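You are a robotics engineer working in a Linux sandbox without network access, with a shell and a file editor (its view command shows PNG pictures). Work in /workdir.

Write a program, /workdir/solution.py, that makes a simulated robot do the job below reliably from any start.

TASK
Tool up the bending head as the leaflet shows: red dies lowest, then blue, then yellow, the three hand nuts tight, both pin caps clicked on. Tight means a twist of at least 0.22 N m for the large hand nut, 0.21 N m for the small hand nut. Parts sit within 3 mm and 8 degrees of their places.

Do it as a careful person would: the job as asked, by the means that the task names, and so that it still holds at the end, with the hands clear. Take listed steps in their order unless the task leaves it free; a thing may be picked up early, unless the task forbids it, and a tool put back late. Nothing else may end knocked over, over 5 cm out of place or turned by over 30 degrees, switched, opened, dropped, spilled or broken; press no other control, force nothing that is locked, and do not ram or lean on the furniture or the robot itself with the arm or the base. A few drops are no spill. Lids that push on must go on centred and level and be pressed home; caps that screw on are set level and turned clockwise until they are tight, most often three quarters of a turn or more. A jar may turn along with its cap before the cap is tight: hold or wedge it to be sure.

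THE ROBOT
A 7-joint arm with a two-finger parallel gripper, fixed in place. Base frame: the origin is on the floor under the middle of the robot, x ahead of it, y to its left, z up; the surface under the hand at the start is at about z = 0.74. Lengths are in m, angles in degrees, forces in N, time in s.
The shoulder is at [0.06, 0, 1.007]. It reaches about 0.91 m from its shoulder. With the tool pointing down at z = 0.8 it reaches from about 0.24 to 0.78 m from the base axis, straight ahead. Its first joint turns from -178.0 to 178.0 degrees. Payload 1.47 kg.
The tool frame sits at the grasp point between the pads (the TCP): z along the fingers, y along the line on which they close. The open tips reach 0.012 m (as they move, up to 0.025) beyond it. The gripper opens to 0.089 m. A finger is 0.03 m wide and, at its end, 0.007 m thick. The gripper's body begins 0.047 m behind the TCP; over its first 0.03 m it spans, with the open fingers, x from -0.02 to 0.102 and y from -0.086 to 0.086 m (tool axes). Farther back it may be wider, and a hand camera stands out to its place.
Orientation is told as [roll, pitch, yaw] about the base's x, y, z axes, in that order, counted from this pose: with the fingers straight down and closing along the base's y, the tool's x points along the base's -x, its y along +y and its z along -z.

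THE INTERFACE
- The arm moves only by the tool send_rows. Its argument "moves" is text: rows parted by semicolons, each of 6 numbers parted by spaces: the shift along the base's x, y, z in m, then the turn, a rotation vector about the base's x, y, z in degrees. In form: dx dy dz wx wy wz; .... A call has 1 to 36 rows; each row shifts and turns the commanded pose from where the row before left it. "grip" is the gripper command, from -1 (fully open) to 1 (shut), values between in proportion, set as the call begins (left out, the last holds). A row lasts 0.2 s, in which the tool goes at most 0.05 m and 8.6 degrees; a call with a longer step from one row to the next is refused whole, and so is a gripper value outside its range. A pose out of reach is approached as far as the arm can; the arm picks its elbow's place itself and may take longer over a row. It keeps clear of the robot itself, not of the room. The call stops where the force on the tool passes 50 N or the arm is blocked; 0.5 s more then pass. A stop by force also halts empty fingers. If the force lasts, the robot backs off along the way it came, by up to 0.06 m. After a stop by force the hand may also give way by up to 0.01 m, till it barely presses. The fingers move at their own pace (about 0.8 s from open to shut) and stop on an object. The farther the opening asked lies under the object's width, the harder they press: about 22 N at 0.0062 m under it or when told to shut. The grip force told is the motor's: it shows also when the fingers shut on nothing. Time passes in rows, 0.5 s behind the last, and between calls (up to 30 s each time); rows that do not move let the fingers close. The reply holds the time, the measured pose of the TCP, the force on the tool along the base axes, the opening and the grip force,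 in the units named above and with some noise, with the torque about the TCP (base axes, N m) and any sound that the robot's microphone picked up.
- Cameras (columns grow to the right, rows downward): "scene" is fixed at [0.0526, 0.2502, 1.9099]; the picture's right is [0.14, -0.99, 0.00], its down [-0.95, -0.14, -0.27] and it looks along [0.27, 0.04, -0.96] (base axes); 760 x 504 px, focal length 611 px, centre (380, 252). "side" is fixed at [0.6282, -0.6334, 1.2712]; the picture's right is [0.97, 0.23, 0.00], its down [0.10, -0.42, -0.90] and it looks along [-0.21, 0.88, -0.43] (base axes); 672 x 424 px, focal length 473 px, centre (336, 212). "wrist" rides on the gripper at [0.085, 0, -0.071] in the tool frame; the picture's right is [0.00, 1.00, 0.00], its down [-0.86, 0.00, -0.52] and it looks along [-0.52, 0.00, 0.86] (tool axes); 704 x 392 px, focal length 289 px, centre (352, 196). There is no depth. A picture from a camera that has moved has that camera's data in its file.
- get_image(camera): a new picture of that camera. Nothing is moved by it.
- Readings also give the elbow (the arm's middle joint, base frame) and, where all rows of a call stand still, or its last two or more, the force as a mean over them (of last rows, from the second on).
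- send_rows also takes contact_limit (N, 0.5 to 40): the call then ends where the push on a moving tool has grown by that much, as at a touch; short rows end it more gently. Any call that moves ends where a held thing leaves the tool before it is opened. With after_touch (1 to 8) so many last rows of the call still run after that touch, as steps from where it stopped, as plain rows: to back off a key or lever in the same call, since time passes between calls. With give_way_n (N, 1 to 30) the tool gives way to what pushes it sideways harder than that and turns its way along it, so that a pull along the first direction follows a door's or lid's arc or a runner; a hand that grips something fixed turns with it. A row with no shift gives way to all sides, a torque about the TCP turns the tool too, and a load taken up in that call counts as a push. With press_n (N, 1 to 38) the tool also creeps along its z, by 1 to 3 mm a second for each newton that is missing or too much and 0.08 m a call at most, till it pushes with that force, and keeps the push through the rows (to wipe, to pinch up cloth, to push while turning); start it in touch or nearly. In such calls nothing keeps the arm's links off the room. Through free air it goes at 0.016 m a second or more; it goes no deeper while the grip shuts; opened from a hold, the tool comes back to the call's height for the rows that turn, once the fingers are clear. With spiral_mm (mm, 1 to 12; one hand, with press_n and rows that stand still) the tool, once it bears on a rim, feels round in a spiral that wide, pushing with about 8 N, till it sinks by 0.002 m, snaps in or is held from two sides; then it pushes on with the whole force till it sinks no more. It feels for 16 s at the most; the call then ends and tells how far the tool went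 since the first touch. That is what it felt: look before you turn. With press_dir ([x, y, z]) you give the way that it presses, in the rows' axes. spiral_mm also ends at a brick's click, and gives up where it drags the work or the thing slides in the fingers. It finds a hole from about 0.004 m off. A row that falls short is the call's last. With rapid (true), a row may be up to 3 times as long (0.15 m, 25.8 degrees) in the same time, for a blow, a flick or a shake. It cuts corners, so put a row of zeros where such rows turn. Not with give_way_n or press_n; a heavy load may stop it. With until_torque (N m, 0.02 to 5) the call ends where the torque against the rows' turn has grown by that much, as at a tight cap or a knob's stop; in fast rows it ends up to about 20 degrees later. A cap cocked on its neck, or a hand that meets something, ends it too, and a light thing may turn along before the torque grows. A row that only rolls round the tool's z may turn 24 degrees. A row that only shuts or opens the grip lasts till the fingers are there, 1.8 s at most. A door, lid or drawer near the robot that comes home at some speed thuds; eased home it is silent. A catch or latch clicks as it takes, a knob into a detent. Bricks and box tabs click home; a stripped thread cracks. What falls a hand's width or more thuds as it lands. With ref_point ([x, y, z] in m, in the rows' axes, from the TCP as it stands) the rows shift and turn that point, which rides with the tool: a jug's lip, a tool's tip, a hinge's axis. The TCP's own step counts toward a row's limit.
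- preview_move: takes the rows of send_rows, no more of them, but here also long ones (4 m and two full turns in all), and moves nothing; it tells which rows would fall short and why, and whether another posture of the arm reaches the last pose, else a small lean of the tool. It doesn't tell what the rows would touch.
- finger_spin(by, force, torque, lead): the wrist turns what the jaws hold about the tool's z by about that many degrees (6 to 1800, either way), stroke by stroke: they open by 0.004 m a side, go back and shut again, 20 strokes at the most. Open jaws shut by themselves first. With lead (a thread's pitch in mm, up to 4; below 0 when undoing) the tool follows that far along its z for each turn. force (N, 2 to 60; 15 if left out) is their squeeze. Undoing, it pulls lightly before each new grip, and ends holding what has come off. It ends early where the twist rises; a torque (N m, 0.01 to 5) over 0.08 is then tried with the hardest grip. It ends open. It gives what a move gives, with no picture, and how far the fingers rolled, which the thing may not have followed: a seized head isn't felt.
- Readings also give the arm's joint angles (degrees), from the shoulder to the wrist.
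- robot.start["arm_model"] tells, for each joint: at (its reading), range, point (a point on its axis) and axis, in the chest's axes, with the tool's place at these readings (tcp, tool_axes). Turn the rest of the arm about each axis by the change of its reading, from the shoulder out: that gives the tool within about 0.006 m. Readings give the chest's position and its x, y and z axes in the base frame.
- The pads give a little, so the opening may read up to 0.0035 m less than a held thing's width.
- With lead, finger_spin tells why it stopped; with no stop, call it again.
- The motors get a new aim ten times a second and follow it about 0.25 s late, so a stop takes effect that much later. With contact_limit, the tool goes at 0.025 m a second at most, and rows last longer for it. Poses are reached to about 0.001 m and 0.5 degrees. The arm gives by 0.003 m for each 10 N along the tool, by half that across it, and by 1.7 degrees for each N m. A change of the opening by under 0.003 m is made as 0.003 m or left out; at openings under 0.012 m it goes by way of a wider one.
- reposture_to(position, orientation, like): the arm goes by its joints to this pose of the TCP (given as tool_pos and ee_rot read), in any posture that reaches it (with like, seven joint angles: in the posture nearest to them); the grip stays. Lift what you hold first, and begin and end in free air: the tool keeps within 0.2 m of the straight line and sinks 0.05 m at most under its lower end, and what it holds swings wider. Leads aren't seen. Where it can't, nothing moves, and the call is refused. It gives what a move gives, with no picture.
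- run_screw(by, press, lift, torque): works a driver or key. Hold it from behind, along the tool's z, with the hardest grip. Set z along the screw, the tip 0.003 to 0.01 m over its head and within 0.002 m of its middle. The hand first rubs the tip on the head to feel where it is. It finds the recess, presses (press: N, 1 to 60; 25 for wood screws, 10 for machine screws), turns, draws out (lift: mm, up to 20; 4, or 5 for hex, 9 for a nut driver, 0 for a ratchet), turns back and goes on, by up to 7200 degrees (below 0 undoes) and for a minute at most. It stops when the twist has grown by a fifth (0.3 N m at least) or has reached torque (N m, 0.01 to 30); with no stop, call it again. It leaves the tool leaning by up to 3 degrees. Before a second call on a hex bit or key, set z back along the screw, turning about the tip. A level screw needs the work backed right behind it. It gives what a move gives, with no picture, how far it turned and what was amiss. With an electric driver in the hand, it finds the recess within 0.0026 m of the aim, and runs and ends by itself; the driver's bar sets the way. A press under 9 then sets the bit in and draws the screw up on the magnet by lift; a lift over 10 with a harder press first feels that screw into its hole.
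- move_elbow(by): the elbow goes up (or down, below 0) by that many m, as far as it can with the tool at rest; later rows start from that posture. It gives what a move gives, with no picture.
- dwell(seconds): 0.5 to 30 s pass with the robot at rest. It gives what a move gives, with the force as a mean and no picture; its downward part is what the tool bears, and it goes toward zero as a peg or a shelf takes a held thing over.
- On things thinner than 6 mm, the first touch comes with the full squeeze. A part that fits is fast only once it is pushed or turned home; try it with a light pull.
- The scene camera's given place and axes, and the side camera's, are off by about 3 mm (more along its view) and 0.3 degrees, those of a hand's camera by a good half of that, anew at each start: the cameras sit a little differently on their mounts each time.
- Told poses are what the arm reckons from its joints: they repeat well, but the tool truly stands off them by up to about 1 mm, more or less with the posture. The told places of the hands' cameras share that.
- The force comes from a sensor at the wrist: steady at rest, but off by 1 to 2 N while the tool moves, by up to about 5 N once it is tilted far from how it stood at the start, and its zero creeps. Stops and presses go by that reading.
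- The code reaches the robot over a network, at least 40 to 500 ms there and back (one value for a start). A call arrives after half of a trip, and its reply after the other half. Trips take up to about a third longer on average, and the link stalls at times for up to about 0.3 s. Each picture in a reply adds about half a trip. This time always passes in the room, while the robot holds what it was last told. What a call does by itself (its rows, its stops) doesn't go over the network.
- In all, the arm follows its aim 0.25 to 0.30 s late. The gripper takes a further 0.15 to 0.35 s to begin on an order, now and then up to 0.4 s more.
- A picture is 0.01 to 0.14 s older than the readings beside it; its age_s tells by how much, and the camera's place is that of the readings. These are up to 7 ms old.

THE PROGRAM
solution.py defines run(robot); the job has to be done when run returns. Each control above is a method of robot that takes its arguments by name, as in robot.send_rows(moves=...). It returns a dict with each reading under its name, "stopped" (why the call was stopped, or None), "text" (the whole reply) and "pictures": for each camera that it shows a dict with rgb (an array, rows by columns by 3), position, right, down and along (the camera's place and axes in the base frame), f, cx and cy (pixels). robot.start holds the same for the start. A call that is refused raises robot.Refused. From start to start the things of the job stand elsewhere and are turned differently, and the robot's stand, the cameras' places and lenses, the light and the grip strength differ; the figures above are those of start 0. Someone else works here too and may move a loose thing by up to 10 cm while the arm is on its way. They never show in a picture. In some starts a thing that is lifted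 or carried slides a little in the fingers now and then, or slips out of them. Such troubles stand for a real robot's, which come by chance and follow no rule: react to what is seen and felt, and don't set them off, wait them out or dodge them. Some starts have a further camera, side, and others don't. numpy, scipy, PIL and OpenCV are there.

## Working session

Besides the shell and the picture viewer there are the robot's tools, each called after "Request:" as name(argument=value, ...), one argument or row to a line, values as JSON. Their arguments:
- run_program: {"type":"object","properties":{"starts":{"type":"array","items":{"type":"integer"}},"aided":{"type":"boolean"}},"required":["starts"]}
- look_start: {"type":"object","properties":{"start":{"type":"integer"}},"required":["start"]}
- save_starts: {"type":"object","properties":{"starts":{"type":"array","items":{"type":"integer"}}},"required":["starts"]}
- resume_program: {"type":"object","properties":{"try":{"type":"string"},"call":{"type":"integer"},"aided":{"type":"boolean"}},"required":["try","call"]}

Start 0 reads:
time: 0.0
tool_pos: [0.3917, 0.0003, 1.1097]
ee_rot: [0.0, 0.0, 0.0]
ft_force: [0.0, 0.0, 0.0]
torque: [0.0, 0.0, 0.0]
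gripper_width: 0.0887
grasp_force: 0.1
joint angles: [81.2, -54.0, -44.9, 116.3, -36.2, 104.7, -139.7]
elbow: [0.0641, -0.2181, 1.209]
chest position: [-0.0001, -0.0001, 1.0072]
chest axes: [[1.0, 0.0, 0.0], [0.0, 1.0, 0.0], [0.0, 0.0, 1.0]]
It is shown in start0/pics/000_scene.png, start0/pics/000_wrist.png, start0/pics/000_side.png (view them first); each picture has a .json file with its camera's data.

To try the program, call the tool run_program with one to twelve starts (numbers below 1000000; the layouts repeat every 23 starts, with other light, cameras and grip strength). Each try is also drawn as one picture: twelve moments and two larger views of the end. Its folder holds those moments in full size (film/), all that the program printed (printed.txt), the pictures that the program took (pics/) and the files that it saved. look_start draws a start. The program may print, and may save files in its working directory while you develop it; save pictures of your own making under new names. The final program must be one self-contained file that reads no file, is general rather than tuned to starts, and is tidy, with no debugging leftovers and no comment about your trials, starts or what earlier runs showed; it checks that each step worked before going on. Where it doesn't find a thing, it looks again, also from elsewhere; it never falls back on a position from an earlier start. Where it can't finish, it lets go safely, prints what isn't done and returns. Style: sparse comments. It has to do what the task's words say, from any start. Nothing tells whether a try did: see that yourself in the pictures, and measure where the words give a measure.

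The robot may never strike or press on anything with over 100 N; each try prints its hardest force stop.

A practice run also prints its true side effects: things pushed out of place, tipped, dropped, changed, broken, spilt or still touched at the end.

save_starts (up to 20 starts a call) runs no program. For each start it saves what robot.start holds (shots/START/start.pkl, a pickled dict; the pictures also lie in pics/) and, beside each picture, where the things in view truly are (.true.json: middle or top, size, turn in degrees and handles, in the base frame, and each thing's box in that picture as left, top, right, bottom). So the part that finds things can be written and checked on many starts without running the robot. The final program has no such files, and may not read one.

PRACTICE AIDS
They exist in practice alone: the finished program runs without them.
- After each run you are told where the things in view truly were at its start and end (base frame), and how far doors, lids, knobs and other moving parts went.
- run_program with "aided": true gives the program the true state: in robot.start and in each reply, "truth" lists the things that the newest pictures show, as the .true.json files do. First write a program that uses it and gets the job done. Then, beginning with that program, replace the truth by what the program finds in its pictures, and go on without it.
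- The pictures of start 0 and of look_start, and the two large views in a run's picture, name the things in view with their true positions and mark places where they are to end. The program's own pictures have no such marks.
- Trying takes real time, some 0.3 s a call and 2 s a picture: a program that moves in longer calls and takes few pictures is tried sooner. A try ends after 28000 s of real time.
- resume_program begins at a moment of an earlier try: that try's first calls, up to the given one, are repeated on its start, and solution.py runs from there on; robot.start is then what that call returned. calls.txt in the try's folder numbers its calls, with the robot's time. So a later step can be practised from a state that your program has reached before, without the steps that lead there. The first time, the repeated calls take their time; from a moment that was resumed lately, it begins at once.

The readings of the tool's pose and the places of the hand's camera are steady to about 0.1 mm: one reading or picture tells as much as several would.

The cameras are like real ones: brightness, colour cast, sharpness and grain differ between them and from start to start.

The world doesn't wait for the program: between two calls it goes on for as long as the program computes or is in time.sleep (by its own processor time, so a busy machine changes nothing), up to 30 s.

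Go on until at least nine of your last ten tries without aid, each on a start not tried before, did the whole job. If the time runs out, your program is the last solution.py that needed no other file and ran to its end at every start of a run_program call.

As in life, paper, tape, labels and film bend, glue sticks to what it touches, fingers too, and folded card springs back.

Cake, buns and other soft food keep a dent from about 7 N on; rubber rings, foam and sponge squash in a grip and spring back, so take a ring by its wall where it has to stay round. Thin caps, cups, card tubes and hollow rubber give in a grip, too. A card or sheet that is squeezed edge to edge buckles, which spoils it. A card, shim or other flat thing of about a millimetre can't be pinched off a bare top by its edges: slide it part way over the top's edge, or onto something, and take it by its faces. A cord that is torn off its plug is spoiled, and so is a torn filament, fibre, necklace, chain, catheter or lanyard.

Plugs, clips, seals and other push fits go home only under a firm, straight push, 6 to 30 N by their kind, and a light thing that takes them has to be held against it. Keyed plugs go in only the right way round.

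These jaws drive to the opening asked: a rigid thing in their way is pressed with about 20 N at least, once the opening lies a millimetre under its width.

```bash
cd /workdir; ls -laR . | head -50; cat start0/pics/*.json; nproc; free -g; python3 -V; pip list 2>/dev/null
```

```text
.:
total 16
drwxr-xr-x  4 agent agent 4096 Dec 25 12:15 .
drwxr-xr-x 22 root  root  4096 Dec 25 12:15 ..
drwxr-xr-x  2 agent agent 4096 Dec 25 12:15 pics
drwxr-xr-x  3 agent agent 4096 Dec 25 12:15 start0

./pics:
total 8
drwxr-xr-x 2 agent agent 4096 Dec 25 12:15 .
drwxr-xr-x 4 agent agent 4096 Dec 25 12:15 ..

./start0:
total 12
drwxr-xr-x 3 agent agent 4096 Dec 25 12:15 .
drwxr-xr-x 4 agent agent 4096 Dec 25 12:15 ..
drwxr-xr-x 2 agent agent 4096 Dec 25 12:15 pics

./start0/pics:
total 1316
drwxr-xr-x 2 agent agent   4096 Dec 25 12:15 .
drwxr-xr-x 3 agent agent   4096 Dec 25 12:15 ..
-rw-r--r-- 1 agent agent    197 Jan  1  1970 000_scene.json
-rw-r--r-- 1 agent agent 485209 Jan  1  1970 000_scene.png
-rw-r--r-- 1 agent agent    197 Jan  1  1970 000_side.json
-rw-r--r-- 1 agent agent 378789 Jan  1  1970 000_side.png
-rw-r--r-- 1 agent agent    196 Jan  1  1970 000_wrist.json
-rw-r--r-- 1 agent agent 456189 Jan  1  1970 000_wrist.png
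{"position": [0.0526, 0.2502, 1.9099], "right": [0.1407, -0.9901, 0.0], "down": [-0.953, -0.1354, -0.2708], "along": [0.2682, 0.0381, -0.9626], "f": 611.3, "cx": 380.0, "cy": 252.0, "age_s": 0.026}{"position": [0.6282, -0.6334, 1.2712], "right": [0.9733, 0.2296, 0.0], "down": [0.0985, -0.4175, -0.9033], "along": [-0.2074, 0.8792, -0.429], "f": 472.8, "cx": 336.0, "cy": 212.0, "age_s": 0.037}{"position": [0.3062, 0.0005, 1.1808], "right": [0.0028, 1.0, 0.0001], "down": [0.8561, -0.0024, 0.5168], "along": [0.5168, -0.0014, -0.8561], "f": 288.6, "cx": 352.0, "cy": 196.0, "age_s": 0.025}2
               total        used        free      shared  buff/cache   available
Mem:               3           0           3           0           0           3
Swap:              0           0           0
Python 3.13.15
```

View /workdir/start0/pics/000_scene.png

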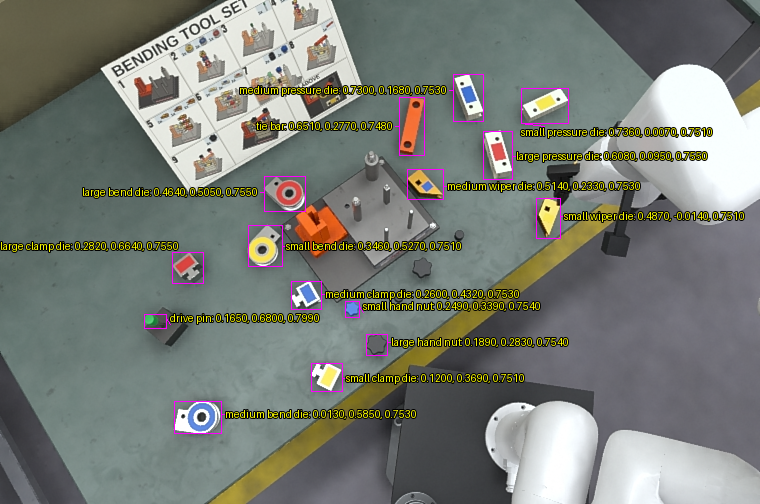

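View /workdir/start0/pics/000_wrist.png

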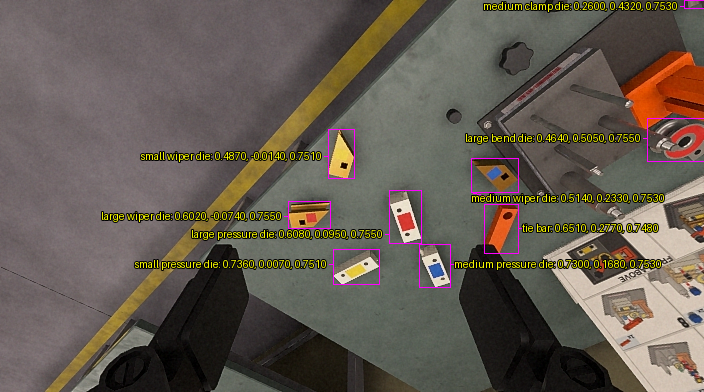

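View /workdir/start0/pics/000_side.png

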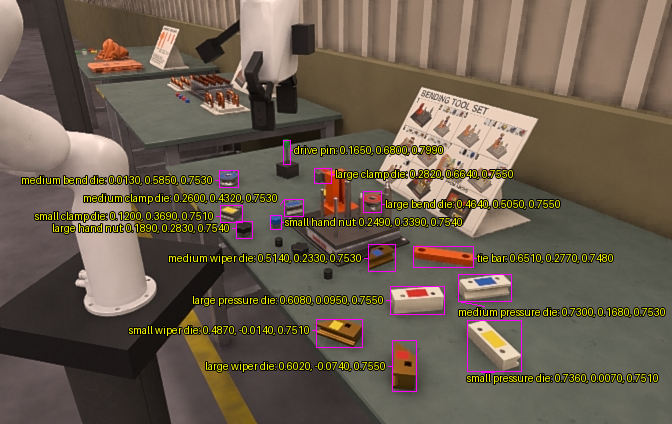

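Request:
save_starts(
  starts=[0,1,2,3,4,5,6,7,8,9,10,11],
)

```text
shots/0: start.pkl, pics/000_scene.true.json, pics/000_wrist.true.json, pics/000_side.true.json
shots/1: start.pkl, pics/000_scene.true.json, pics/000_wrist.true.json, pics/000_side.true.json
shots/2: start.pkl, pics/000_scene.true.json, pics/000_wrist.true.json, pics/000_side.true.json
shots/3: start.pkl, pics/000_scene.true.json, pics/000_wrist.true.json, pics/000_side.true.json
shots/4: start.pkl, pics/000_scene.true.json, pics/000_wrist.true.json, pics/000_side.true.json
shots/5: start.pkl, pics/000_scene.true.json, pics/000_wrist.true.json, pics/000_side.true.json
shots/6: start.pkl, pics/000_scene.true.json, pics/000_wrist.true.json, pics/000_side.true.json
shots/7: start.pkl, pics/000_scene.true.json, pics/000_wrist.true.json, pics/000_side.true.json
shots/8: start.pkl, pics/000_scene.true.json, pics/000_wrist.true.json, pics/000_side.true.json
shots/9: start.pkl, pics/000_scene.true.json, pics/000_wrist.true.json, pics/000_side.true.json
shots/10: start.pkl, pics/000_scene.true.json, pics/000_wrist.true.json, pics/000_side.true.json
shots/11: start.pkl, pics/000_scene.true.json, pics/000_wrist.true.json, pics/000_side.true.json
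```

```bash
cd /workdir; ls -R shots/0; cat shots/0/pics/000_scene.true.json; echo; python3 -c "
import pickle
s=pickle.load(open('shots/0/start.pkl','rb'))
for k,v in s.items():
    if k=='pictures':
        for c,p in v.items(): print(c,{a:(b.shape if a=='rgb' else b) for a,b in p.items()})
    else: print(k,v)
"
```

```text
shots/0:
pics
start.pkl

shots/0/pics:
000_scene.json
000_scene.png
000_scene.true.json
000_side.json
000_side.png
000_side.true.json
000_wrist.json
000_wrist.png
000_wrist.true.json
{"time_s": 0.0, "things": [{"name": "large bend die", "centre": [0.464, 0.505, 0.755], "size": [0.056, 0.072, 0.03], "yaw": -35.0, "tilt": 0, "foot_top_z": [0.74, 0.77], "box": [264, 176, 305, 211]}, {"name": "medium bend die", "centre": [0.013, 0.585, 0.753], "size": [0.056, 0.072, 0.026], "yaw": 1.0, "tilt": 0, "foot_top_z": [0.74, 0.766], "box": [174, 401, 221, 433]}, {"name": "small bend die", "centre": [0.346, 0.527, 0.751], "size": [0.056, 0.072, 0.022], "yaw": -122.0, "tilt": 0, "foot_top_z": [0.74, 0.762], "box": [248, 225, 282, 266]}, {"name": "large clamp die", "centre": [0.282, 0.664, 0.755], "size": [0.046, 0.042, 0.03], "yaw": 48.0, "tilt": 0, "foot_top_z": [0.74, 0.77], "box": [172, 252, 203, 283]}, {"name": "medium clamp die", "centre": [0.26, 0.432, 0.753], "size": [0.046, 0.042, 0.026], "yaw": -52.0, "tilt": 0, "foot_top_z": [0.74, 0.766], "box": [291, 281, 321, 309]}, {"name": "small clamp die", "centre": [0.12, 0.369, 0.751], "size": [0.046, 0.042, 0.022], "yaw": -108.0, "tilt": 0, "foot_top_z": [0.74, 0.762], "box": [311, 363, 342, 391]}, {"name": "large wiper die", "centre": [0.602, -0.074, 0.755], "size": [0.071, 0.032, 0.03], "yaw": -85.0, "tilt": 0, "foot_top_z": [0.74, 0.77]}, {"name": "medium wiper die", "centre": [0.514, 0.233, 0.753], "size":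 [0.071, 0.032, 0.026], "yaw": 47.0, "tilt": 0, "foot_top_z": [0.74, 0.766], "box": [407, 169, 443, 199]}, {"name": "small wiper die", "centre": [0.487, -0.014, 0.751], "size": [0.071, 0.032, 0.022], "yaw": -15.0, "tilt": 0, "foot_top_z": [0.74, 0.762], "box": [536, 198, 560, 238]}, {"name": "large pressure die", "centre": [0.608, 0.095, 0.755], "size": [0.09, 0.032, 0.03], "yaw": 20.0, "tilt": 0, "foot_top_z": [0.74, 0.77], "box": [483, 131, 512, 179]}, {"name": "medium pressure die", "centre": [0.73, 0.168, 0.753], "size": [0.09, 0.032, 0.026], "yaw": -155.0, "tilt": 0, "foot_top_z": [0.74, 0.766], "box": [453, 74, 483, 121]}, {"name": "small pressure die", "centre": [0.736, 0.007, 0.751], "size": [0.09, 0.032, 0.022], "yaw": -55.0, "tilt": 0, "foot_top_z": [0.74, 0.762], "box": [521, 88, 568, 123]}, {"name": "drive pin", "centre": [0.165, 0.68, 0.799], "size": [0.018, 0.018, 0.108], "yaw": 61.0, "tilt": 0, "foot_top_z": [0.745, 0.853], "box": [144, 314, 166, 328]}, {"name": "tie bar", "centre": [0.651, 0.277, 0.748], "size": [0.123, 0.028, 0.016], "yaw": -4.0, "tilt": 0, "foot_top_z": [0.74, 0.756], "box": [399, 97, 424, 155]}, {"name": "small hand nut", "centre": [0.249, 0.339, 0.754], "size": [0.028, 0.026, 0.027], "yaw": -64.0, "tilt": 0, "foot_top_z": [0.74, 0.767], "box": [345, 301, 359, 317]}, {"name": "large hand nut", "centre": [0.189, 0.283, 0.754], "size": [0.04, 0.037, 0.027], "yaw": -129.0, "tilt": 0, "foot_top_z": [0.74, 0.767], "box": [366, 334, 387, 355]}]}
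stopped None
text time: 0.0
tool_pos: [0.3917, 0.0003, 1.1097]
ee_rot: [0.0, 0.0, 0.0]
ft_force: [0.0, 0.0, 0.0]
torque: [0.0, 0.0, 0.0]
gripper_width: 0.0887
grasp_force: 0.1
joint angles: [81.2, -54.0, -44.9, 116.3, -36.2, 104.7, -139.7]
elbow: [0.0641, -0.2181, 1.209]
chest position: [-0.0001, -0.0001, 1.0072]
chest axes: [[1.0, 0.0, 0.0], [0.0, 1.0, 0.0], [0.0, 0.0, 1.0]]
time 0.0
tool_pos [0.3917, 0.0003, 1.1097]
ee_rot [0.0, 0.0, 0.0]
ft_force [0.0, 0.0, 0.0]
torque [0.0, 0.0, 0.0]
gripper_width 0.0887
grasp_force 0.1
joint angles [81.2, -54.0, -44.9, 116.3, -36.2, 104.7, -139.7]
elbow [0.0641, -0.2181, 1.209]
chest position [-0.0001, -0.0001, 1.0072]
chest axes [[1.0, 0.0, 0.0], [0.0, 1.0, 0.0], [0.0, 0.0, 1.0]]
scene {'position': array([0.0526, 0.2502, 1.9099]), 'right': array([ 0.1407, -0.9901,  0.    ]), 'down': array([-0.953 , -0.1354, -0.2708]), 'along': array([ 0.2682,  0.0381, -0.9626]), 'f': 611.3, 'cx': 380.0, 'cy': 252.0, 'age_s': 0.026, 'rgb': (504, 760, 3)}
wrist {'position': array([3.0620e-01, 5.0000e-04, 1.1808e+00]), 'right': array([2.8e-03, 1.0e+00, 1.0e-04]), 'down': array([ 0.8561, -0.0024,  0.5168]), 'along': array([ 0.5168, -0.0014, -0.8561]), 'f': 288.6, 'cx': 352.0, 'cy': 196.0, 'age_s': 0.025, 'rgb': (392, 704, 3)}
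side {'position': array([ 0.6282, -0.6334,  1.2712]), 'right': array([0.9733, 0.2296, 0.    ]), 'down': array([ 0.0985, -0.4175, -0.9033]), 'along': array([-0.2074,  0.8792, -0.429 ]), 'f': 472.8, 'cx': 336.0, 'cy': 212.0, 'age_s': 0.037, 'rgb': (424, 672, 3)}
arm_model {'at': [81.17, -53.98, -44.91, 116.28, -36.16, 104.65, -139.66], 'range': [[-175.0, 175.0], [-116.0, 118.0], [-175.0, 175.0], [-3.0, 181.0], [-175.0, 175.0], [-95.0, 178.0], [-175.0, 175.0]], 'point': [[0.06, 0.0, 0.0], [0.06, 0.0, 0.0], [0.0236, -0.2342, 0.1723], [0.0636, -0.2182, 0.2024], [0.3338, -0.0491, 0.3496], [0.3338, -0.0491, 0.3496], [0.3918, 0.0001, 0.2526]], 'axis': [[0.0, 0.0, 1.0], [-0.9882, 0.1535, 0.0], [-0.1241, -0.7992, 0.5881], [-0.636, 0.519, 0.571], [0.7379, 0.6257, 0.2532], [-0.6468, 0.7627, 0.0003], [0.0, 0.0004, -1.0]], 'slides': [False, False, False, False, False, False, False], 'tcp': [0.3918, 0.0002, 0.1028], 'tool_axes': [[-1.0, 0.0006, 0.0], [0.0006, 1.0, 0.0004], [0.0, 0.0004, -1.0]]}
```

```bash
cd /workdir; mkdir -p tmp; python3 -c "
import cv2,numpy as np
for k in range(3):
    ims=[cv2.imread(f'shots/{s}/pics/000_scene.png') for s in range(4*k,4*k+4)]
    print([i.shape for i in ims])
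    ims=[cv2.resize(i,(760,504)) for i in ims]
    cv2.imwrite(f'tmp/m{k}.png',np.vstack([np.hstack(ims[:2]),np.hstack(ims[2:])]))
im=cv2.imread('shots/0/pics/000_scene.png')
cv2.imwrite('tmp/z.png',cv2.resize(im[0:330,90:480],None,fx=4,fy=4,interpolation=cv2.INTER_CUBIC))
"; for s in 0 1 2 3 4 5 6 7 8 9 10 11; do cat shots/$s/pics/000_scene.json; echo; done
```

```text
[(504, 760, 3), (504, 760, 3), (504, 760, 3), (504, 760, 3)]
[(504, 760, 3), (504, 760, 3), (504, 760, 3), (504, 760, 3)]
[(504, 760, 3), (504, 760, 3), (504, 760, 3), (504, 760, 3)]
{"position": [0.0526, 0.2502, 1.9099], "right": [0.1407, -0.9901, 0.0], "down": [-0.953, -0.1354, -0.2708], "along": [0.2682, 0.0381, -0.9626], "f": 611.3, "cx": 380.0, "cy": 252.0, "age_s": 0.026}
{"position": [0.485, -0.0174, 1.8633], "right": [0.9817, 0.1902, 0.0], "down": [0.1792, -0.9247, -0.3359], "along": [-0.0639, 0.3297, -0.9419], "f": 407.9, "cx": 380.0, "cy": 252.0, "age_s": 0.082}
{"position": [0.5763, 0.4255, 1.9589], "right": [-0.6793, 0.7339, 0.0], "down": [0.7237, 0.6698, -0.166], "along": [-0.1218, -0.1128, -0.9861], "f": 604.5, "cx": 380.0, "cy": 252.0, "age_s": 0.023}
{"position": [0.1446, -0.0901, 2.2143], "right": [0.5602, -0.8284, 0.0], "down": [-0.799, -0.5403, -0.2638], "along": [0.2186, 0.1478, -0.9646], "f": 692.4, "cx": 380.0, "cy": 252.0, "age_s": 0.027}
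{"position": [0.232, -0.1536, 1.8538], "right": [-0.0455, -0.999, 0.0], "down": [-0.9557, 0.0435, -0.2912], "along": [0.2909, -0.0132, -0.9567], "f": 620.5, "cx": 380.0, "cy": 252.0, "age_s": 0.034}
{"position": [0.1713, -0.127, 2.2489], "right": [-0.092, -0.9958, 0.0], "down": [-0.962, 0.0889, -0.2582], "along": [0.2571, -0.0238, -0.9661], "f": 692.4, "cx": 380.0, "cy": 252.0, "age_s": 0.077}
{"position": [0.0685, 0.2613, 1.8783], "right": [0.4501, -0.893, 0.0], "down": [-0.864, -0.4356, -0.2524], "along": [0.2254, 0.1136, -0.9676], "f": 522.2, "cx": 380.0, "cy": 252.0, "age_s": 0.084}
{"position": [0.204, 0.0295, 1.9444], "right": [-0.2469, -0.969, 0.0], "down": [-0.9264, 0.236, -0.2935], "along": [0.2844, -0.0725, -0.9559], "f": 565.6, "cx": 380.0, "cy": 252.0, "age_s": 0.124}
{"position": [0.0971, 0.1694, 1.9073], "right": [0.5203, -0.854, 0.0], "down": [-0.8248, -0.5026, -0.259], "along": [0.2212, 0.1348, -0.9659], "f": 578.2, "cx": 380.0, "cy": 252.0, "age_s": 0.026}
{"position": [0.2504, 0.1809, 1.9272], "right": [0.904, -0.4275, 0.0], "down": [-0.4137, -0.8747, -0.2526], "along": [0.108, 0.2283, -0.9676], "f": 680.2, "cx": 380.0, "cy": 252.0, "age_s": 0.114}
{"position": [0.3066, 0.0082, 2.2619], "right": [0.9781, -0.208, 0.0], "down": [-0.2039, -0.959, -0.197], "along": [0.041, 0.1927, -0.9804], "f": 682.7, "cx": 380.0, "cy": 252.0, "age_s": 0.038}
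{"position": [0.708, 0.1322, 1.9277], "right": [0.2358, 0.9718, 0.0], "down": [0.9457, -0.2295, -0.2302], "along": [-0.2237, 0.0543, -0.9732], "f": 653.4, "cx": 380.0, "cy": 252.0, "age_s": 0.067}
```

View /workdir/tmp/z.png

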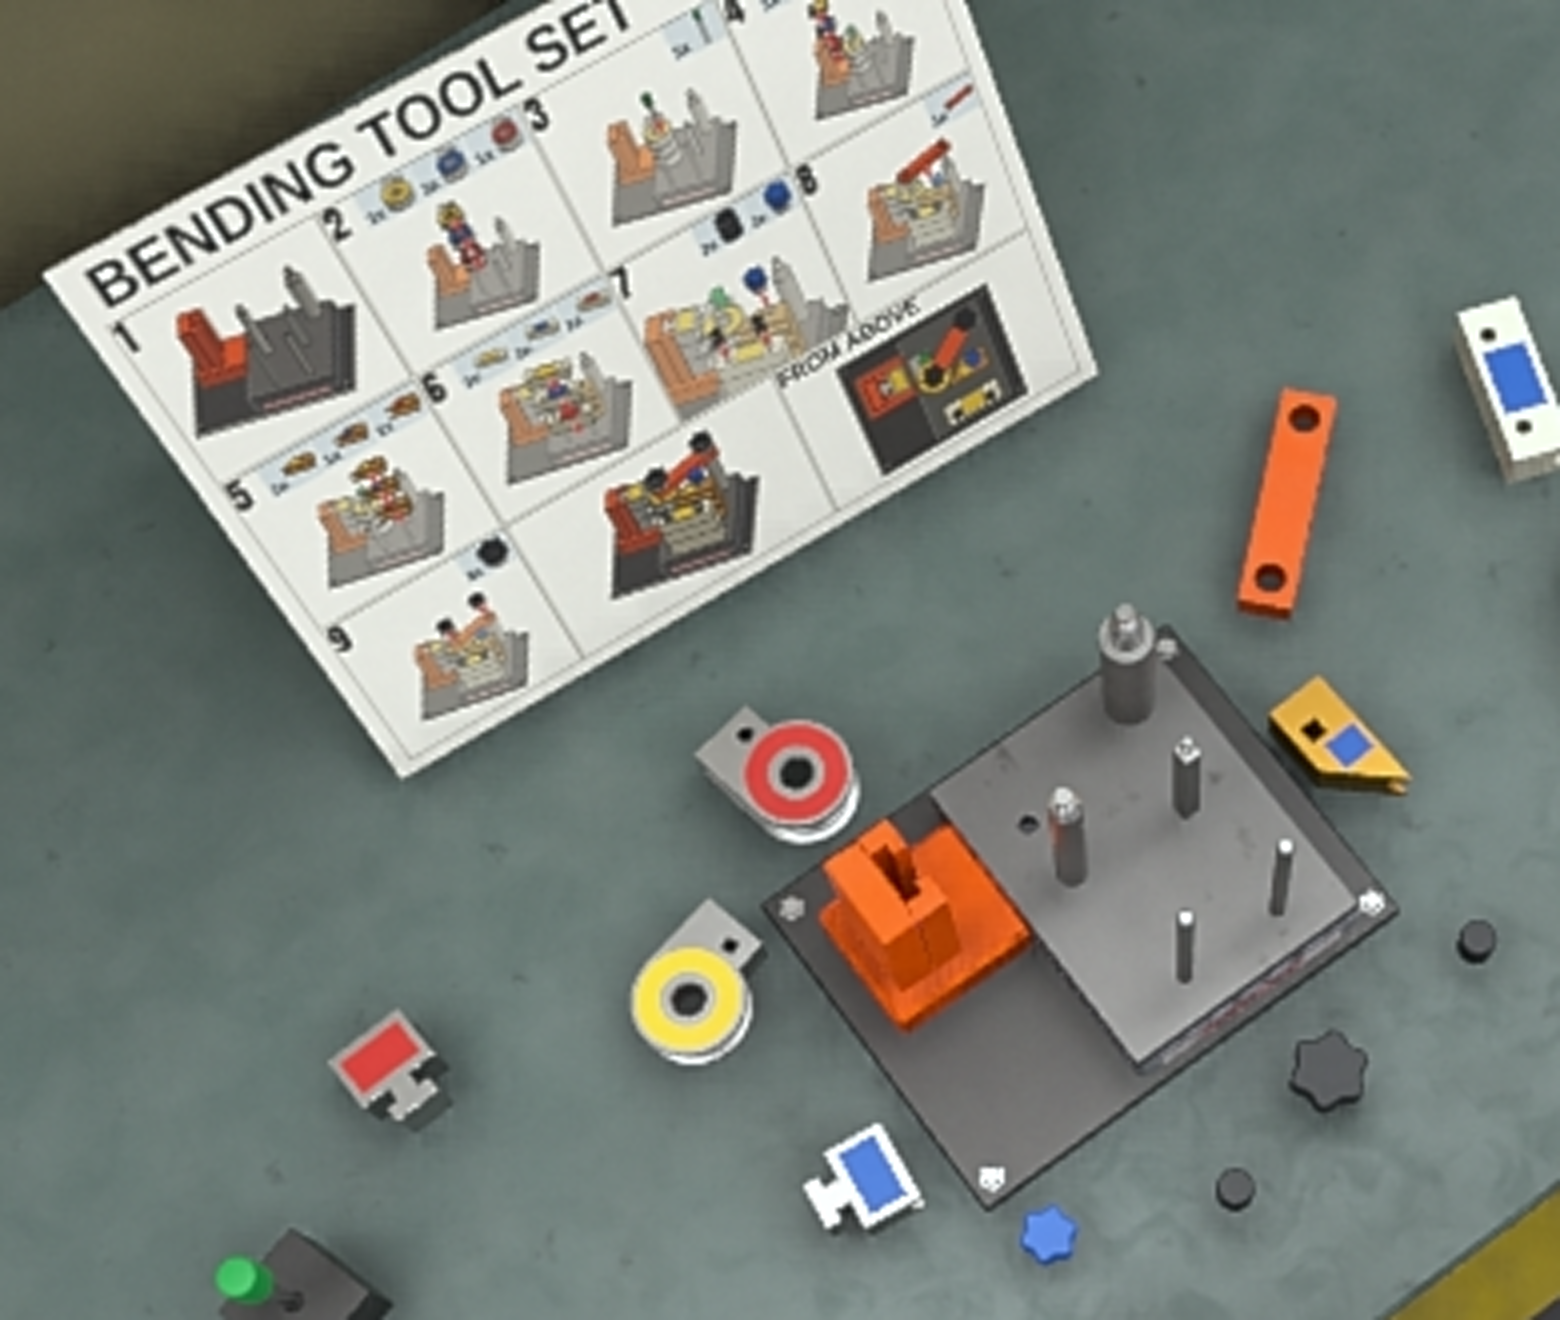

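View /workdir/tmp/m0.png

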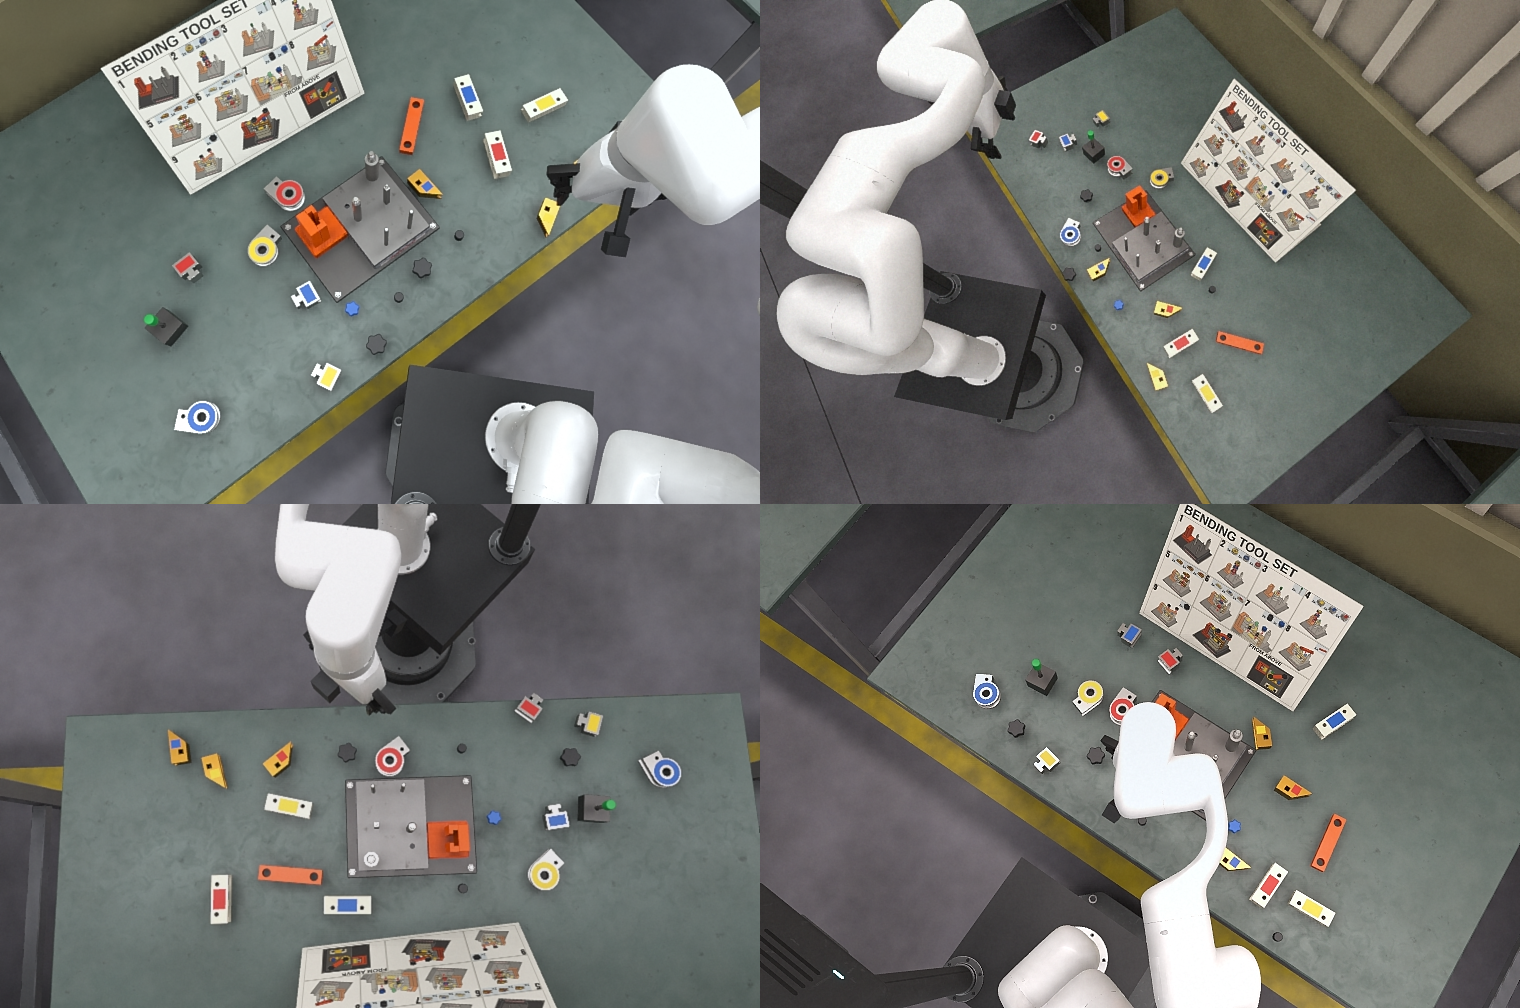

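View /workdir/tmp/m1.png

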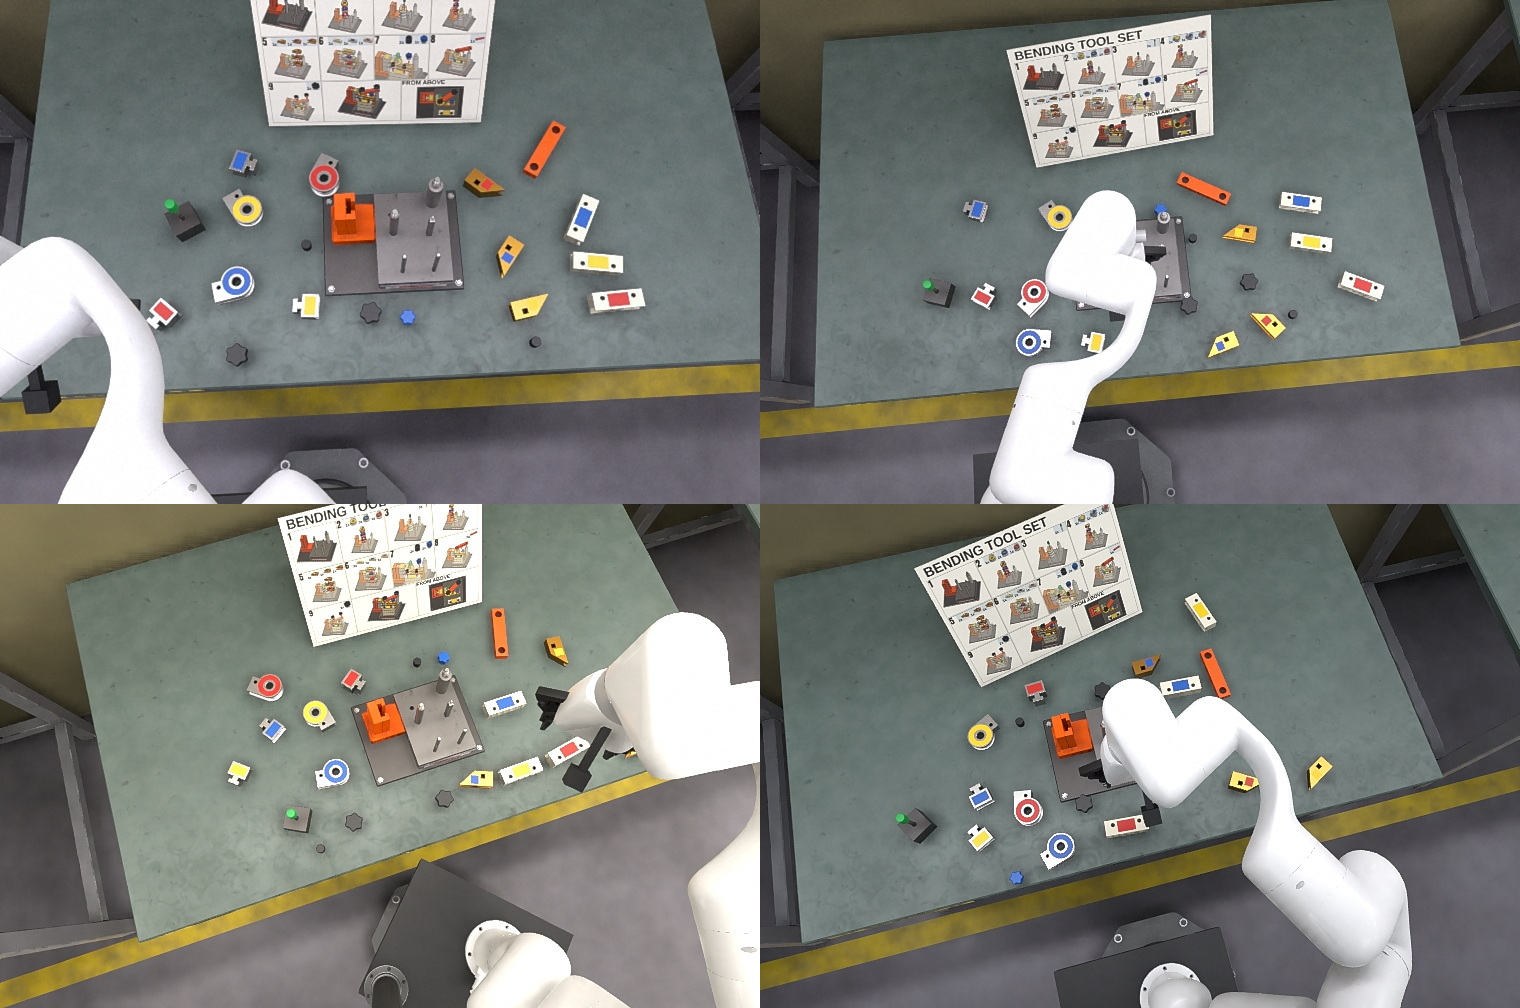

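Request:
save_starts(
  starts=[12,13,14,15,16,17,18,19,20,21,22],
)

```text
shots/12: start.pkl, pics/000_scene.true.json, pics/000_wrist.true.json, pics/000_side.true.json
shots/13: start.pkl, pics/000_scene.true.json, pics/000_wrist.true.json, pics/000_side.true.json
shots/14: start.pkl, pics/000_scene.true.json, pics/000_wrist.true.json, pics/000_side.true.json
shots/15: start.pkl, pics/000_scene.true.json, pics/000_wrist.true.json, pics/000_side.true.json
shots/16: start.pkl, pics/000_scene.true.json, pics/000_wrist.true.json, pics/000_side.true.json
shots/17: start.pkl, pics/000_scene.true.json, pics/000_wrist.true.json, pics/000_side.true.json
shots/18: start.pkl, pics/000_scene.true.json, pics/000_wrist.true.json, pics/000_side.true.json
shots/19: start.pkl, pics/000_scene.true.json, pics/000_wrist.true.json, pics/000_side.true.json
shots/20: start.pkl, pics/000_scene.true.json, pics/000_wrist.true.json, pics/000_side.true.json
shots/21: start.pkl, pics/000_scene.true.json, pics/000_wrist.true.json, pics/000_side.true.json
shots/22: start.pkl, pics/000_scene.true.json, pics/000_wrist.true.json, pics/000_side.true.json
```

```bash
cd /workdir; python3 -c "
import json,glob,pickle,numpy as np
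names=set()
for s in range(23):
    st=pickle.load(open(f'shots/{s}/start.pkl','rb'))
    T={}
    for f in glob.glob(f'shots/{s}/pics/*.true.json'):
        for t in json.load(open(f))['things']:
            T[t['name']]=t; names.add(t['name'])
    r=[np.hypot(*t['centre'][:2]) for t in T.values()]
    a=[np.degrees(np.arctan2(t['centre'][1],t['centre'][0])) for t in T.values()]
    print(s,len(T),list(st['pictures']),st['tool_pos'],st['ee_rot'],st['chest position'],st['joint angles'],'r %.2f %.2f'%(min(r),max(r)),'a %.0f %.0f'%(min(a),max(a)), min(t['foot_top_z'][0] for t in T.values()), st['pictures']['wrist']['f'],st['pictures']['wrist']['rgb'].shape)
print(names)
"
```

```text
0 16 ['scene', 'wrist', 'side'] [0.3917, 0.0003, 1.1097] [0.0, 0.0, 0.0] [-0.0001, -0.0001, 1.0072] [81.2, -54.0, -44.9, 116.3, -36.2, 104.7, -139.7] r 0.34 0.75 a -7 89 0.74 288.6 (392, 704, 3)
1 16 ['scene', 'wrist', 'side'] [0.1054, 0.4382, 1.1445] [0.0, 0.1, 0.0] [-0.0001, -0.0001, 1.0069] [81.6, -5.4, 2.3, 93.7, 0.3, 91.7, -96.2] r 0.44 0.83 a 3 87 0.74 288.6 (392, 704, 3)
2 16 ['scene', 'wrist', 'side'] [0.4126, 0.2097, 1.0573] [0.0, 0.0, 0.0] [0.0001, -0.0, 1.0072] [54.0, -14.4, -20.4, 116.1, -5.1, 77.5, -144.7] r 0.46 0.88 a -2 85 0.74 288.6 (392, 704, 3)
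3 16 ['scene', 'wrist', 'side'] [0.3881, 0.0556, 1.0613] [0.1, -0.1, 0.0] [-0.0002, 0.0001, 1.0071] [76.8, -47.6, -44.6, 126.0, -31.3, 91.6, -137.8] r 0.43 0.81 a -40 50 0.74 288.6 (392, 704, 3)
4 16 ['scene', 'wrist', 'side'] [0.3875, 0.1784, 1.1356] [0.0, -0.1, 0.0] [0.0, -0.0001, 1.0071] [69.3, -23.0, -30.8, 108.0, -11.5, 92.0, -139.9] r 0.48 0.92 a -52 25 0.74 288.6 (392, 704, 3)
5 16 ['scene', 'wrist', 'side'] [0.4484, -0.1137, 1.1148] [0.0, 0.0, 0.0] [0.0, 0.0001, 1.0069] [-42.1, -14.8, 21.7, 106.8, 5.4, 87.0, 158.6] r 0.38 0.84 a -56 28 0.74 288.6 (392, 704, 3)
6 16 ['scene', 'wrist', 'side'] [0.3856, 0.1088, 1.1617] [0.0, 0.0, 0.0] [0.0001, 0.0002, 1.007] [73.2, -31.6, -35.9, 106.4, -18.2, 99.6, -141.7] r 0.41 0.78 a -10 78 0.74 288.6 (392, 704, 3)
7 16 ['scene', 'wrist', 'side'] [0.4384, -0.0255, 1.0665] [0.0, -0.1, 0.0] [0.0001, -0.0001, 1.007] [76.1, -45.9, -54.2, 117.6, -35.7, 92.8, -150.0] r 0.41 0.91 a -45 40 0.74 288.6 (392, 704, 3)
8 16 ['scene', 'wrist', 'side'] [0.4192, 0.2216, 1.054] [0.0, -0.1, -0.1] [-0.0, 0.0001, 1.007] [49.5, -11.7, -16.0, 114.6, -3.3, 76.7, -145.4] r 0.38 0.84 a -3 83 0.74 288.6 (392, 704, 3)
9 16 ['scene', 'wrist', 'side'] [0.3881, 0.169, 1.0525] [0.0, 0.0, 0.0] [0.0, -0.0001, 1.0071] [64.4, -25.4, -30.0, 123.8, -12.6, 78.8, -140.8] r 0.42 0.79 a 6 90 0.74 288.6 (392, 704, 3)
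10 16 ['scene', 'wrist', 'side'] [0.4643, 0.2495, 1.1465] [0.0, 0.1, -0.1] [-0.0001, 0.0001, 1.0068] [27.0, 1.8, 4.8, 85.2, -0.1, 93.1, -148.2] r 0.45 0.85 a -2 80 0.74 288.6 (392, 704, 3)
11 16 ['scene', 'wrist', 'side'] [0.3613, 0.3004, 1.1492] [0.0, 0.0, 0.0] [0.0001, 0.0001, 1.0069] [45.3, -8.2, -0.3, 95.8, 0.0, 92.3, -135.0] r 0.27 0.88 a -34 64 0.74 288.6 (392, 704, 3)
12 16 ['scene', 'wrist', 'side'] [-0.0693, 0.4332, 1.0801] [0.0, 0.0, 0.1] [-0.0, -0.0, 1.0071] [105.4, -5.2, 1.2, 104.1, 0.1, 81.1, -73.5] r 0.36 0.82 a -4 83 0.74 288.6 (392, 704, 3)
13 16 ['scene', 'wrist', 'side'] [0.3746, 0.1137, 1.0915] [0.0, 0.0, 0.0] [-0.0002, -0.0, 1.007] [69.1, -36.0, -34.4, 121.7, -19.4, 89.2, -139.5] r 0.36 0.93 a -18 64 0.74 288.6 (392, 704, 3)
14 16 ['scene', 'wrist', 'side'] [0.3296, 0.2366, 1.1428] [0.0, 0.0, 0.0] [-0.0, -0.0, 1.0071] [44.4, -21.1, -2.4, 108.9, -0.9, 92.2, -137.8] r 0.31 0.78 a -34 57 0.74 288.6 (392, 704, 3)
15 16 ['scene', 'wrist', 'side'] [0.4161, 0.3347, 1.0672] [0.1, 0.0, 0.0] [-0.0001, 0.0, 1.0071] [41.4, 1.8, 1.8, 98.4, 0.0, 79.8, -136.8] r 0.34 0.78 a -0 93 0.74 288.6 (392, 704, 3)
16 16 ['scene', 'wrist', 'side'] [0.233, 0.3697, 1.1312] [0.0, 0.0, -0.1] [-0.0, 0.0, 1.0069] [64.1, -12.3, 0.7, 103.0, 0.1, 89.3, -115.1] r 0.42 0.87 a -8 71 0.74 288.6 (392, 704, 3)
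17 16 ['scene', 'wrist', 'side'] [0.3628, 0.1464, 1.1083] [0.0, 0.0, 0.0] [0.0001, 0.0001, 1.0068] [57.5, -29.8, -22.8, 119.0, -11.1, 88.9, -142.3] r 0.38 0.87 a -1 86 0.74 288.6 (392, 704, 3)
18 16 ['scene', 'wrist', 'side'] [0.3671, 0.1373, 1.0575] [-0.1, -0.1, 0.0] [0.0001, 0.0001, 1.0068] [67.3, -34.5, -32.1, 127.7, -17.8, 82.9, -137.8] r 0.45 0.84 a 10 91 0.74 288.6 (392, 704, 3)
19 16 ['scene', 'wrist', 'side'] [-0.0087, 0.4898, 1.068] [0.0, 0.0, 0.0] [0.0, 0.0001, 1.0068] [97.0, 3.0, 1.0, 96.8, -0.1, 80.2, -81.9] r 0.42 0.84 a -3 90 0.74 288.6 (392, 704, 3)
20 16 ['scene', 'wrist', 'side'] [0.373, 0.2012, 1.0958] [0.0, 0.0, 0.0] [0.0, 0.0001, 1.0069] [59.0, -22.1, -20.8, 116.0, -7.7, 84.8, -139.7] r 0.43 0.83 a -41 42 0.74 288.6 (392, 704, 3)
21 16 ['scene', 'wrist', 'side'] [0.2049, 0.422, 1.1036] [0.0, 0.0, -0.1] [0.0001, -0.0002, 1.007] [70.2, -5.9, 0.8, 101.0, 0.1, 84.9, -109.0] r 0.31 0.84 a -11 79 0.74 288.6 (392, 704, 3)
22 16 ['scene', 'wrist', 'side'] [-0.0173, 0.4248, 1.0824] [0.1, 0.0, -0.1] [0.0001, 0.0002, 1.0069] [99.7, -9.1, 0.6, 107.9, 0.1, 81.2, -79.7] r 0.46 0.79 a -0 86 0.74 288.6 (392, 704, 3)
{'small clamp die', 'medium bend die', 'large wiper die', 'small pressure die', 'tie bar', 'small hand nut', 'small wiper die', 'large hand nut', 'small bend die', 'large pressure die', 'medium clamp die', 'medium wiper die', 'drive pin', 'large clamp die', 'large bend die', 'medium pressure die'}
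```

```bash
cd /workdir; mkdir -p dev; cat > dev/base.py <<'EOF'
import numpy as np, cv2, pickle, os, sys, time
from scipy.spatial.transform import Rotation as Rot
R0=np.diag([-1.,1,-1])
def rot_of(r): return Rot.from_euler('xyz',r['ee_rot'],degrees=True).as_matrix()@R0
def Rz(a): return Rot.from_euler('z',a,degrees=True).as_matrix()
def Ry(a): return Rot.from_euler('y',a,degrees=True).as_matrix()
def Rx(a): return Rot.from_euler('x',a,degrees=True).as_matrix()
CAM=np.array([0.085,0,-0.071])
class Arm:
    def __init__(s,robot):
        s.r=robot; s.last=robot.start; s.n=0; s.shots=[]
    @property
    def p(s): return np.array(s.last['tool_pos'])
    @property
    def R(s): return rot_of(s.last)
    def go(s,p,R=None,step=0.04,**kw):
        R=s.R if R is None else R
        d=np.array(p)-s.p; w=Rot.from_matrix(R@s.R.T).as_rotvec(degrees=True)
        n=int(max(1,np.ceil(np.linalg.norm(d)/step),np.ceil(np.linalg.norm(w)/8)))
        row=' '.join('%.5f'%v for v in np.r_[d,w]/n)
        s.last=s.r.send_rows(moves=';'.join([row]*n),**kw)
        return s.last
    def pic(s,cam='wrist',tag=''):
        r=s.r.get_image(camera=cam)
        P=dict(r['pictures'][cam]); P['tag']=tag; P['tool_pos']=s.last['tool_pos']; P['ee_rot']=s.last['ee_rot']; P['cam']=cam
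        P['truth']=r.get('truth')
        s.shots.append(P); return P
    def look(s,target,dist,az,tilt,tag=''):
        # az: azimuth of viewing direction; tilt: view angle from straight down
        R=Rz(az)@Ry(-(tilt-31.1))@R0
        al=R@np.array([-0.5168,0,0.8561])
        p=np.array(target)-dist*al-R@CAM
        s.go(p,R)
        print(tag,np.round(s.p-p,4),s.last['joint angles'],s.last['stopped'])
        return s.pic('wrist',tag)
    def dump(s):
        pickle.dump(s.shots,open('shots.pkl','wb'))
def back(P,u,v,z):
    d=P['along']+(u-P['cx'])/P['f']*P['right']+(v-P['cy'])/P['f']*P['down']
    return P['position']+d*(z-P['position'][2])/d[2]
def proj(P,X):
    d=np.asarray(X)-P['position']; z=d@P['along']
    return np.stack([P['cx']+P['f']*(d@P['right'])/z,P['cy']+P['f']*(d@P['down'])/z],-1)
EOF
python3 -c "
import sys; sys.path.insert(0,'dev')
from base import *
st=pickle.load(open('shots/0/start.pkl','rb')); P=st['pictures']['scene']
for u,v in [(190,194),(364,93),(281,227),(337,302),(439,228),(382,157)]: print(back(P,u,v,0.745))
for u,v in [(101,68)]: 
  for z in (.9,.95,1.0): print(back(P,u,v,z))
P=st['pictures']['side']
for u,v in [(458,233),(538,118),(420,86)]: print(back(P,u,v,0.745),back(P,u,v,0.95))
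"

```

```text
[0.44411634 0.69616706 0.745     ]
[0.7216333  0.37976775 0.745     ]
[0.40076053 0.49992641 0.745     ]
[0.26594834 0.36455574 0.745     ]
[0.44319115 0.18639239 0.745     ]
[0.5800074 0.3209441 0.745    ]
[0.61519209 0.85853237 0.9       ]
[0.58733824 0.82841392 0.95      ]
[0.55948439 0.79829548 1.        ]
[0.6821778  0.39842762 0.745     ] [ 0.66114882 -0.00355768  0.95      ]
[1.02663462 1.6036002  0.745     ] [0.87141019 0.73209689 0.95      ]
[0.45847063 2.24883276 0.745     ] [0.52459477 1.12595606 0.95      ]
```

```bash
cd /workdir; cat dev/base.py > solution.py; cat >> solution.py <<'EOF'

def run(robot):
    print(os.getcwd(), os.path.exists('/workdir/dev/base.py'))
    print(robot.start.get('truth'))
    a=Arm(robot)
    az=41.2
    f=np.array([np.cos(np.radians(az)),np.sin(np.radians(az)),0]); l=np.array([-f[1],f[0],0])
    B=np.array([0.583,0.538,0.745])
    up=f*0.53+np.array([0,0,0.85])
    a.go([0.4,0.3,1.1],Rz(az)@R0)
    print(a.last['text'])
    a.look(B+up*0.15,0.30,az,65,'leaf')
    for h in (0.21,0.13):
        for s in (0.11,-0.11):
            a.look(B+up*h+l*s,0.19,az,60,'leaf')
    a.look(B+up*0.07-l*0.12,0.19,az,50,'leaf')
    a.look(B+up*0.07+l*0.05,0.19,az,50,'leaf')
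    H=np.array([0.422,0.343,0.8])
    a.go([0.4,0.3,1.1],Rz(az)@R0)
    for z in (az,az+60,az+120,az+60,az-60):
        a.look(H,0.25,z,31.1,'head')
    a.look(H,0.25,az,0,'head')
    a.look(H,0.3,az,70,'head')
    a.dump()
EOF
```

```text
(no output)
```

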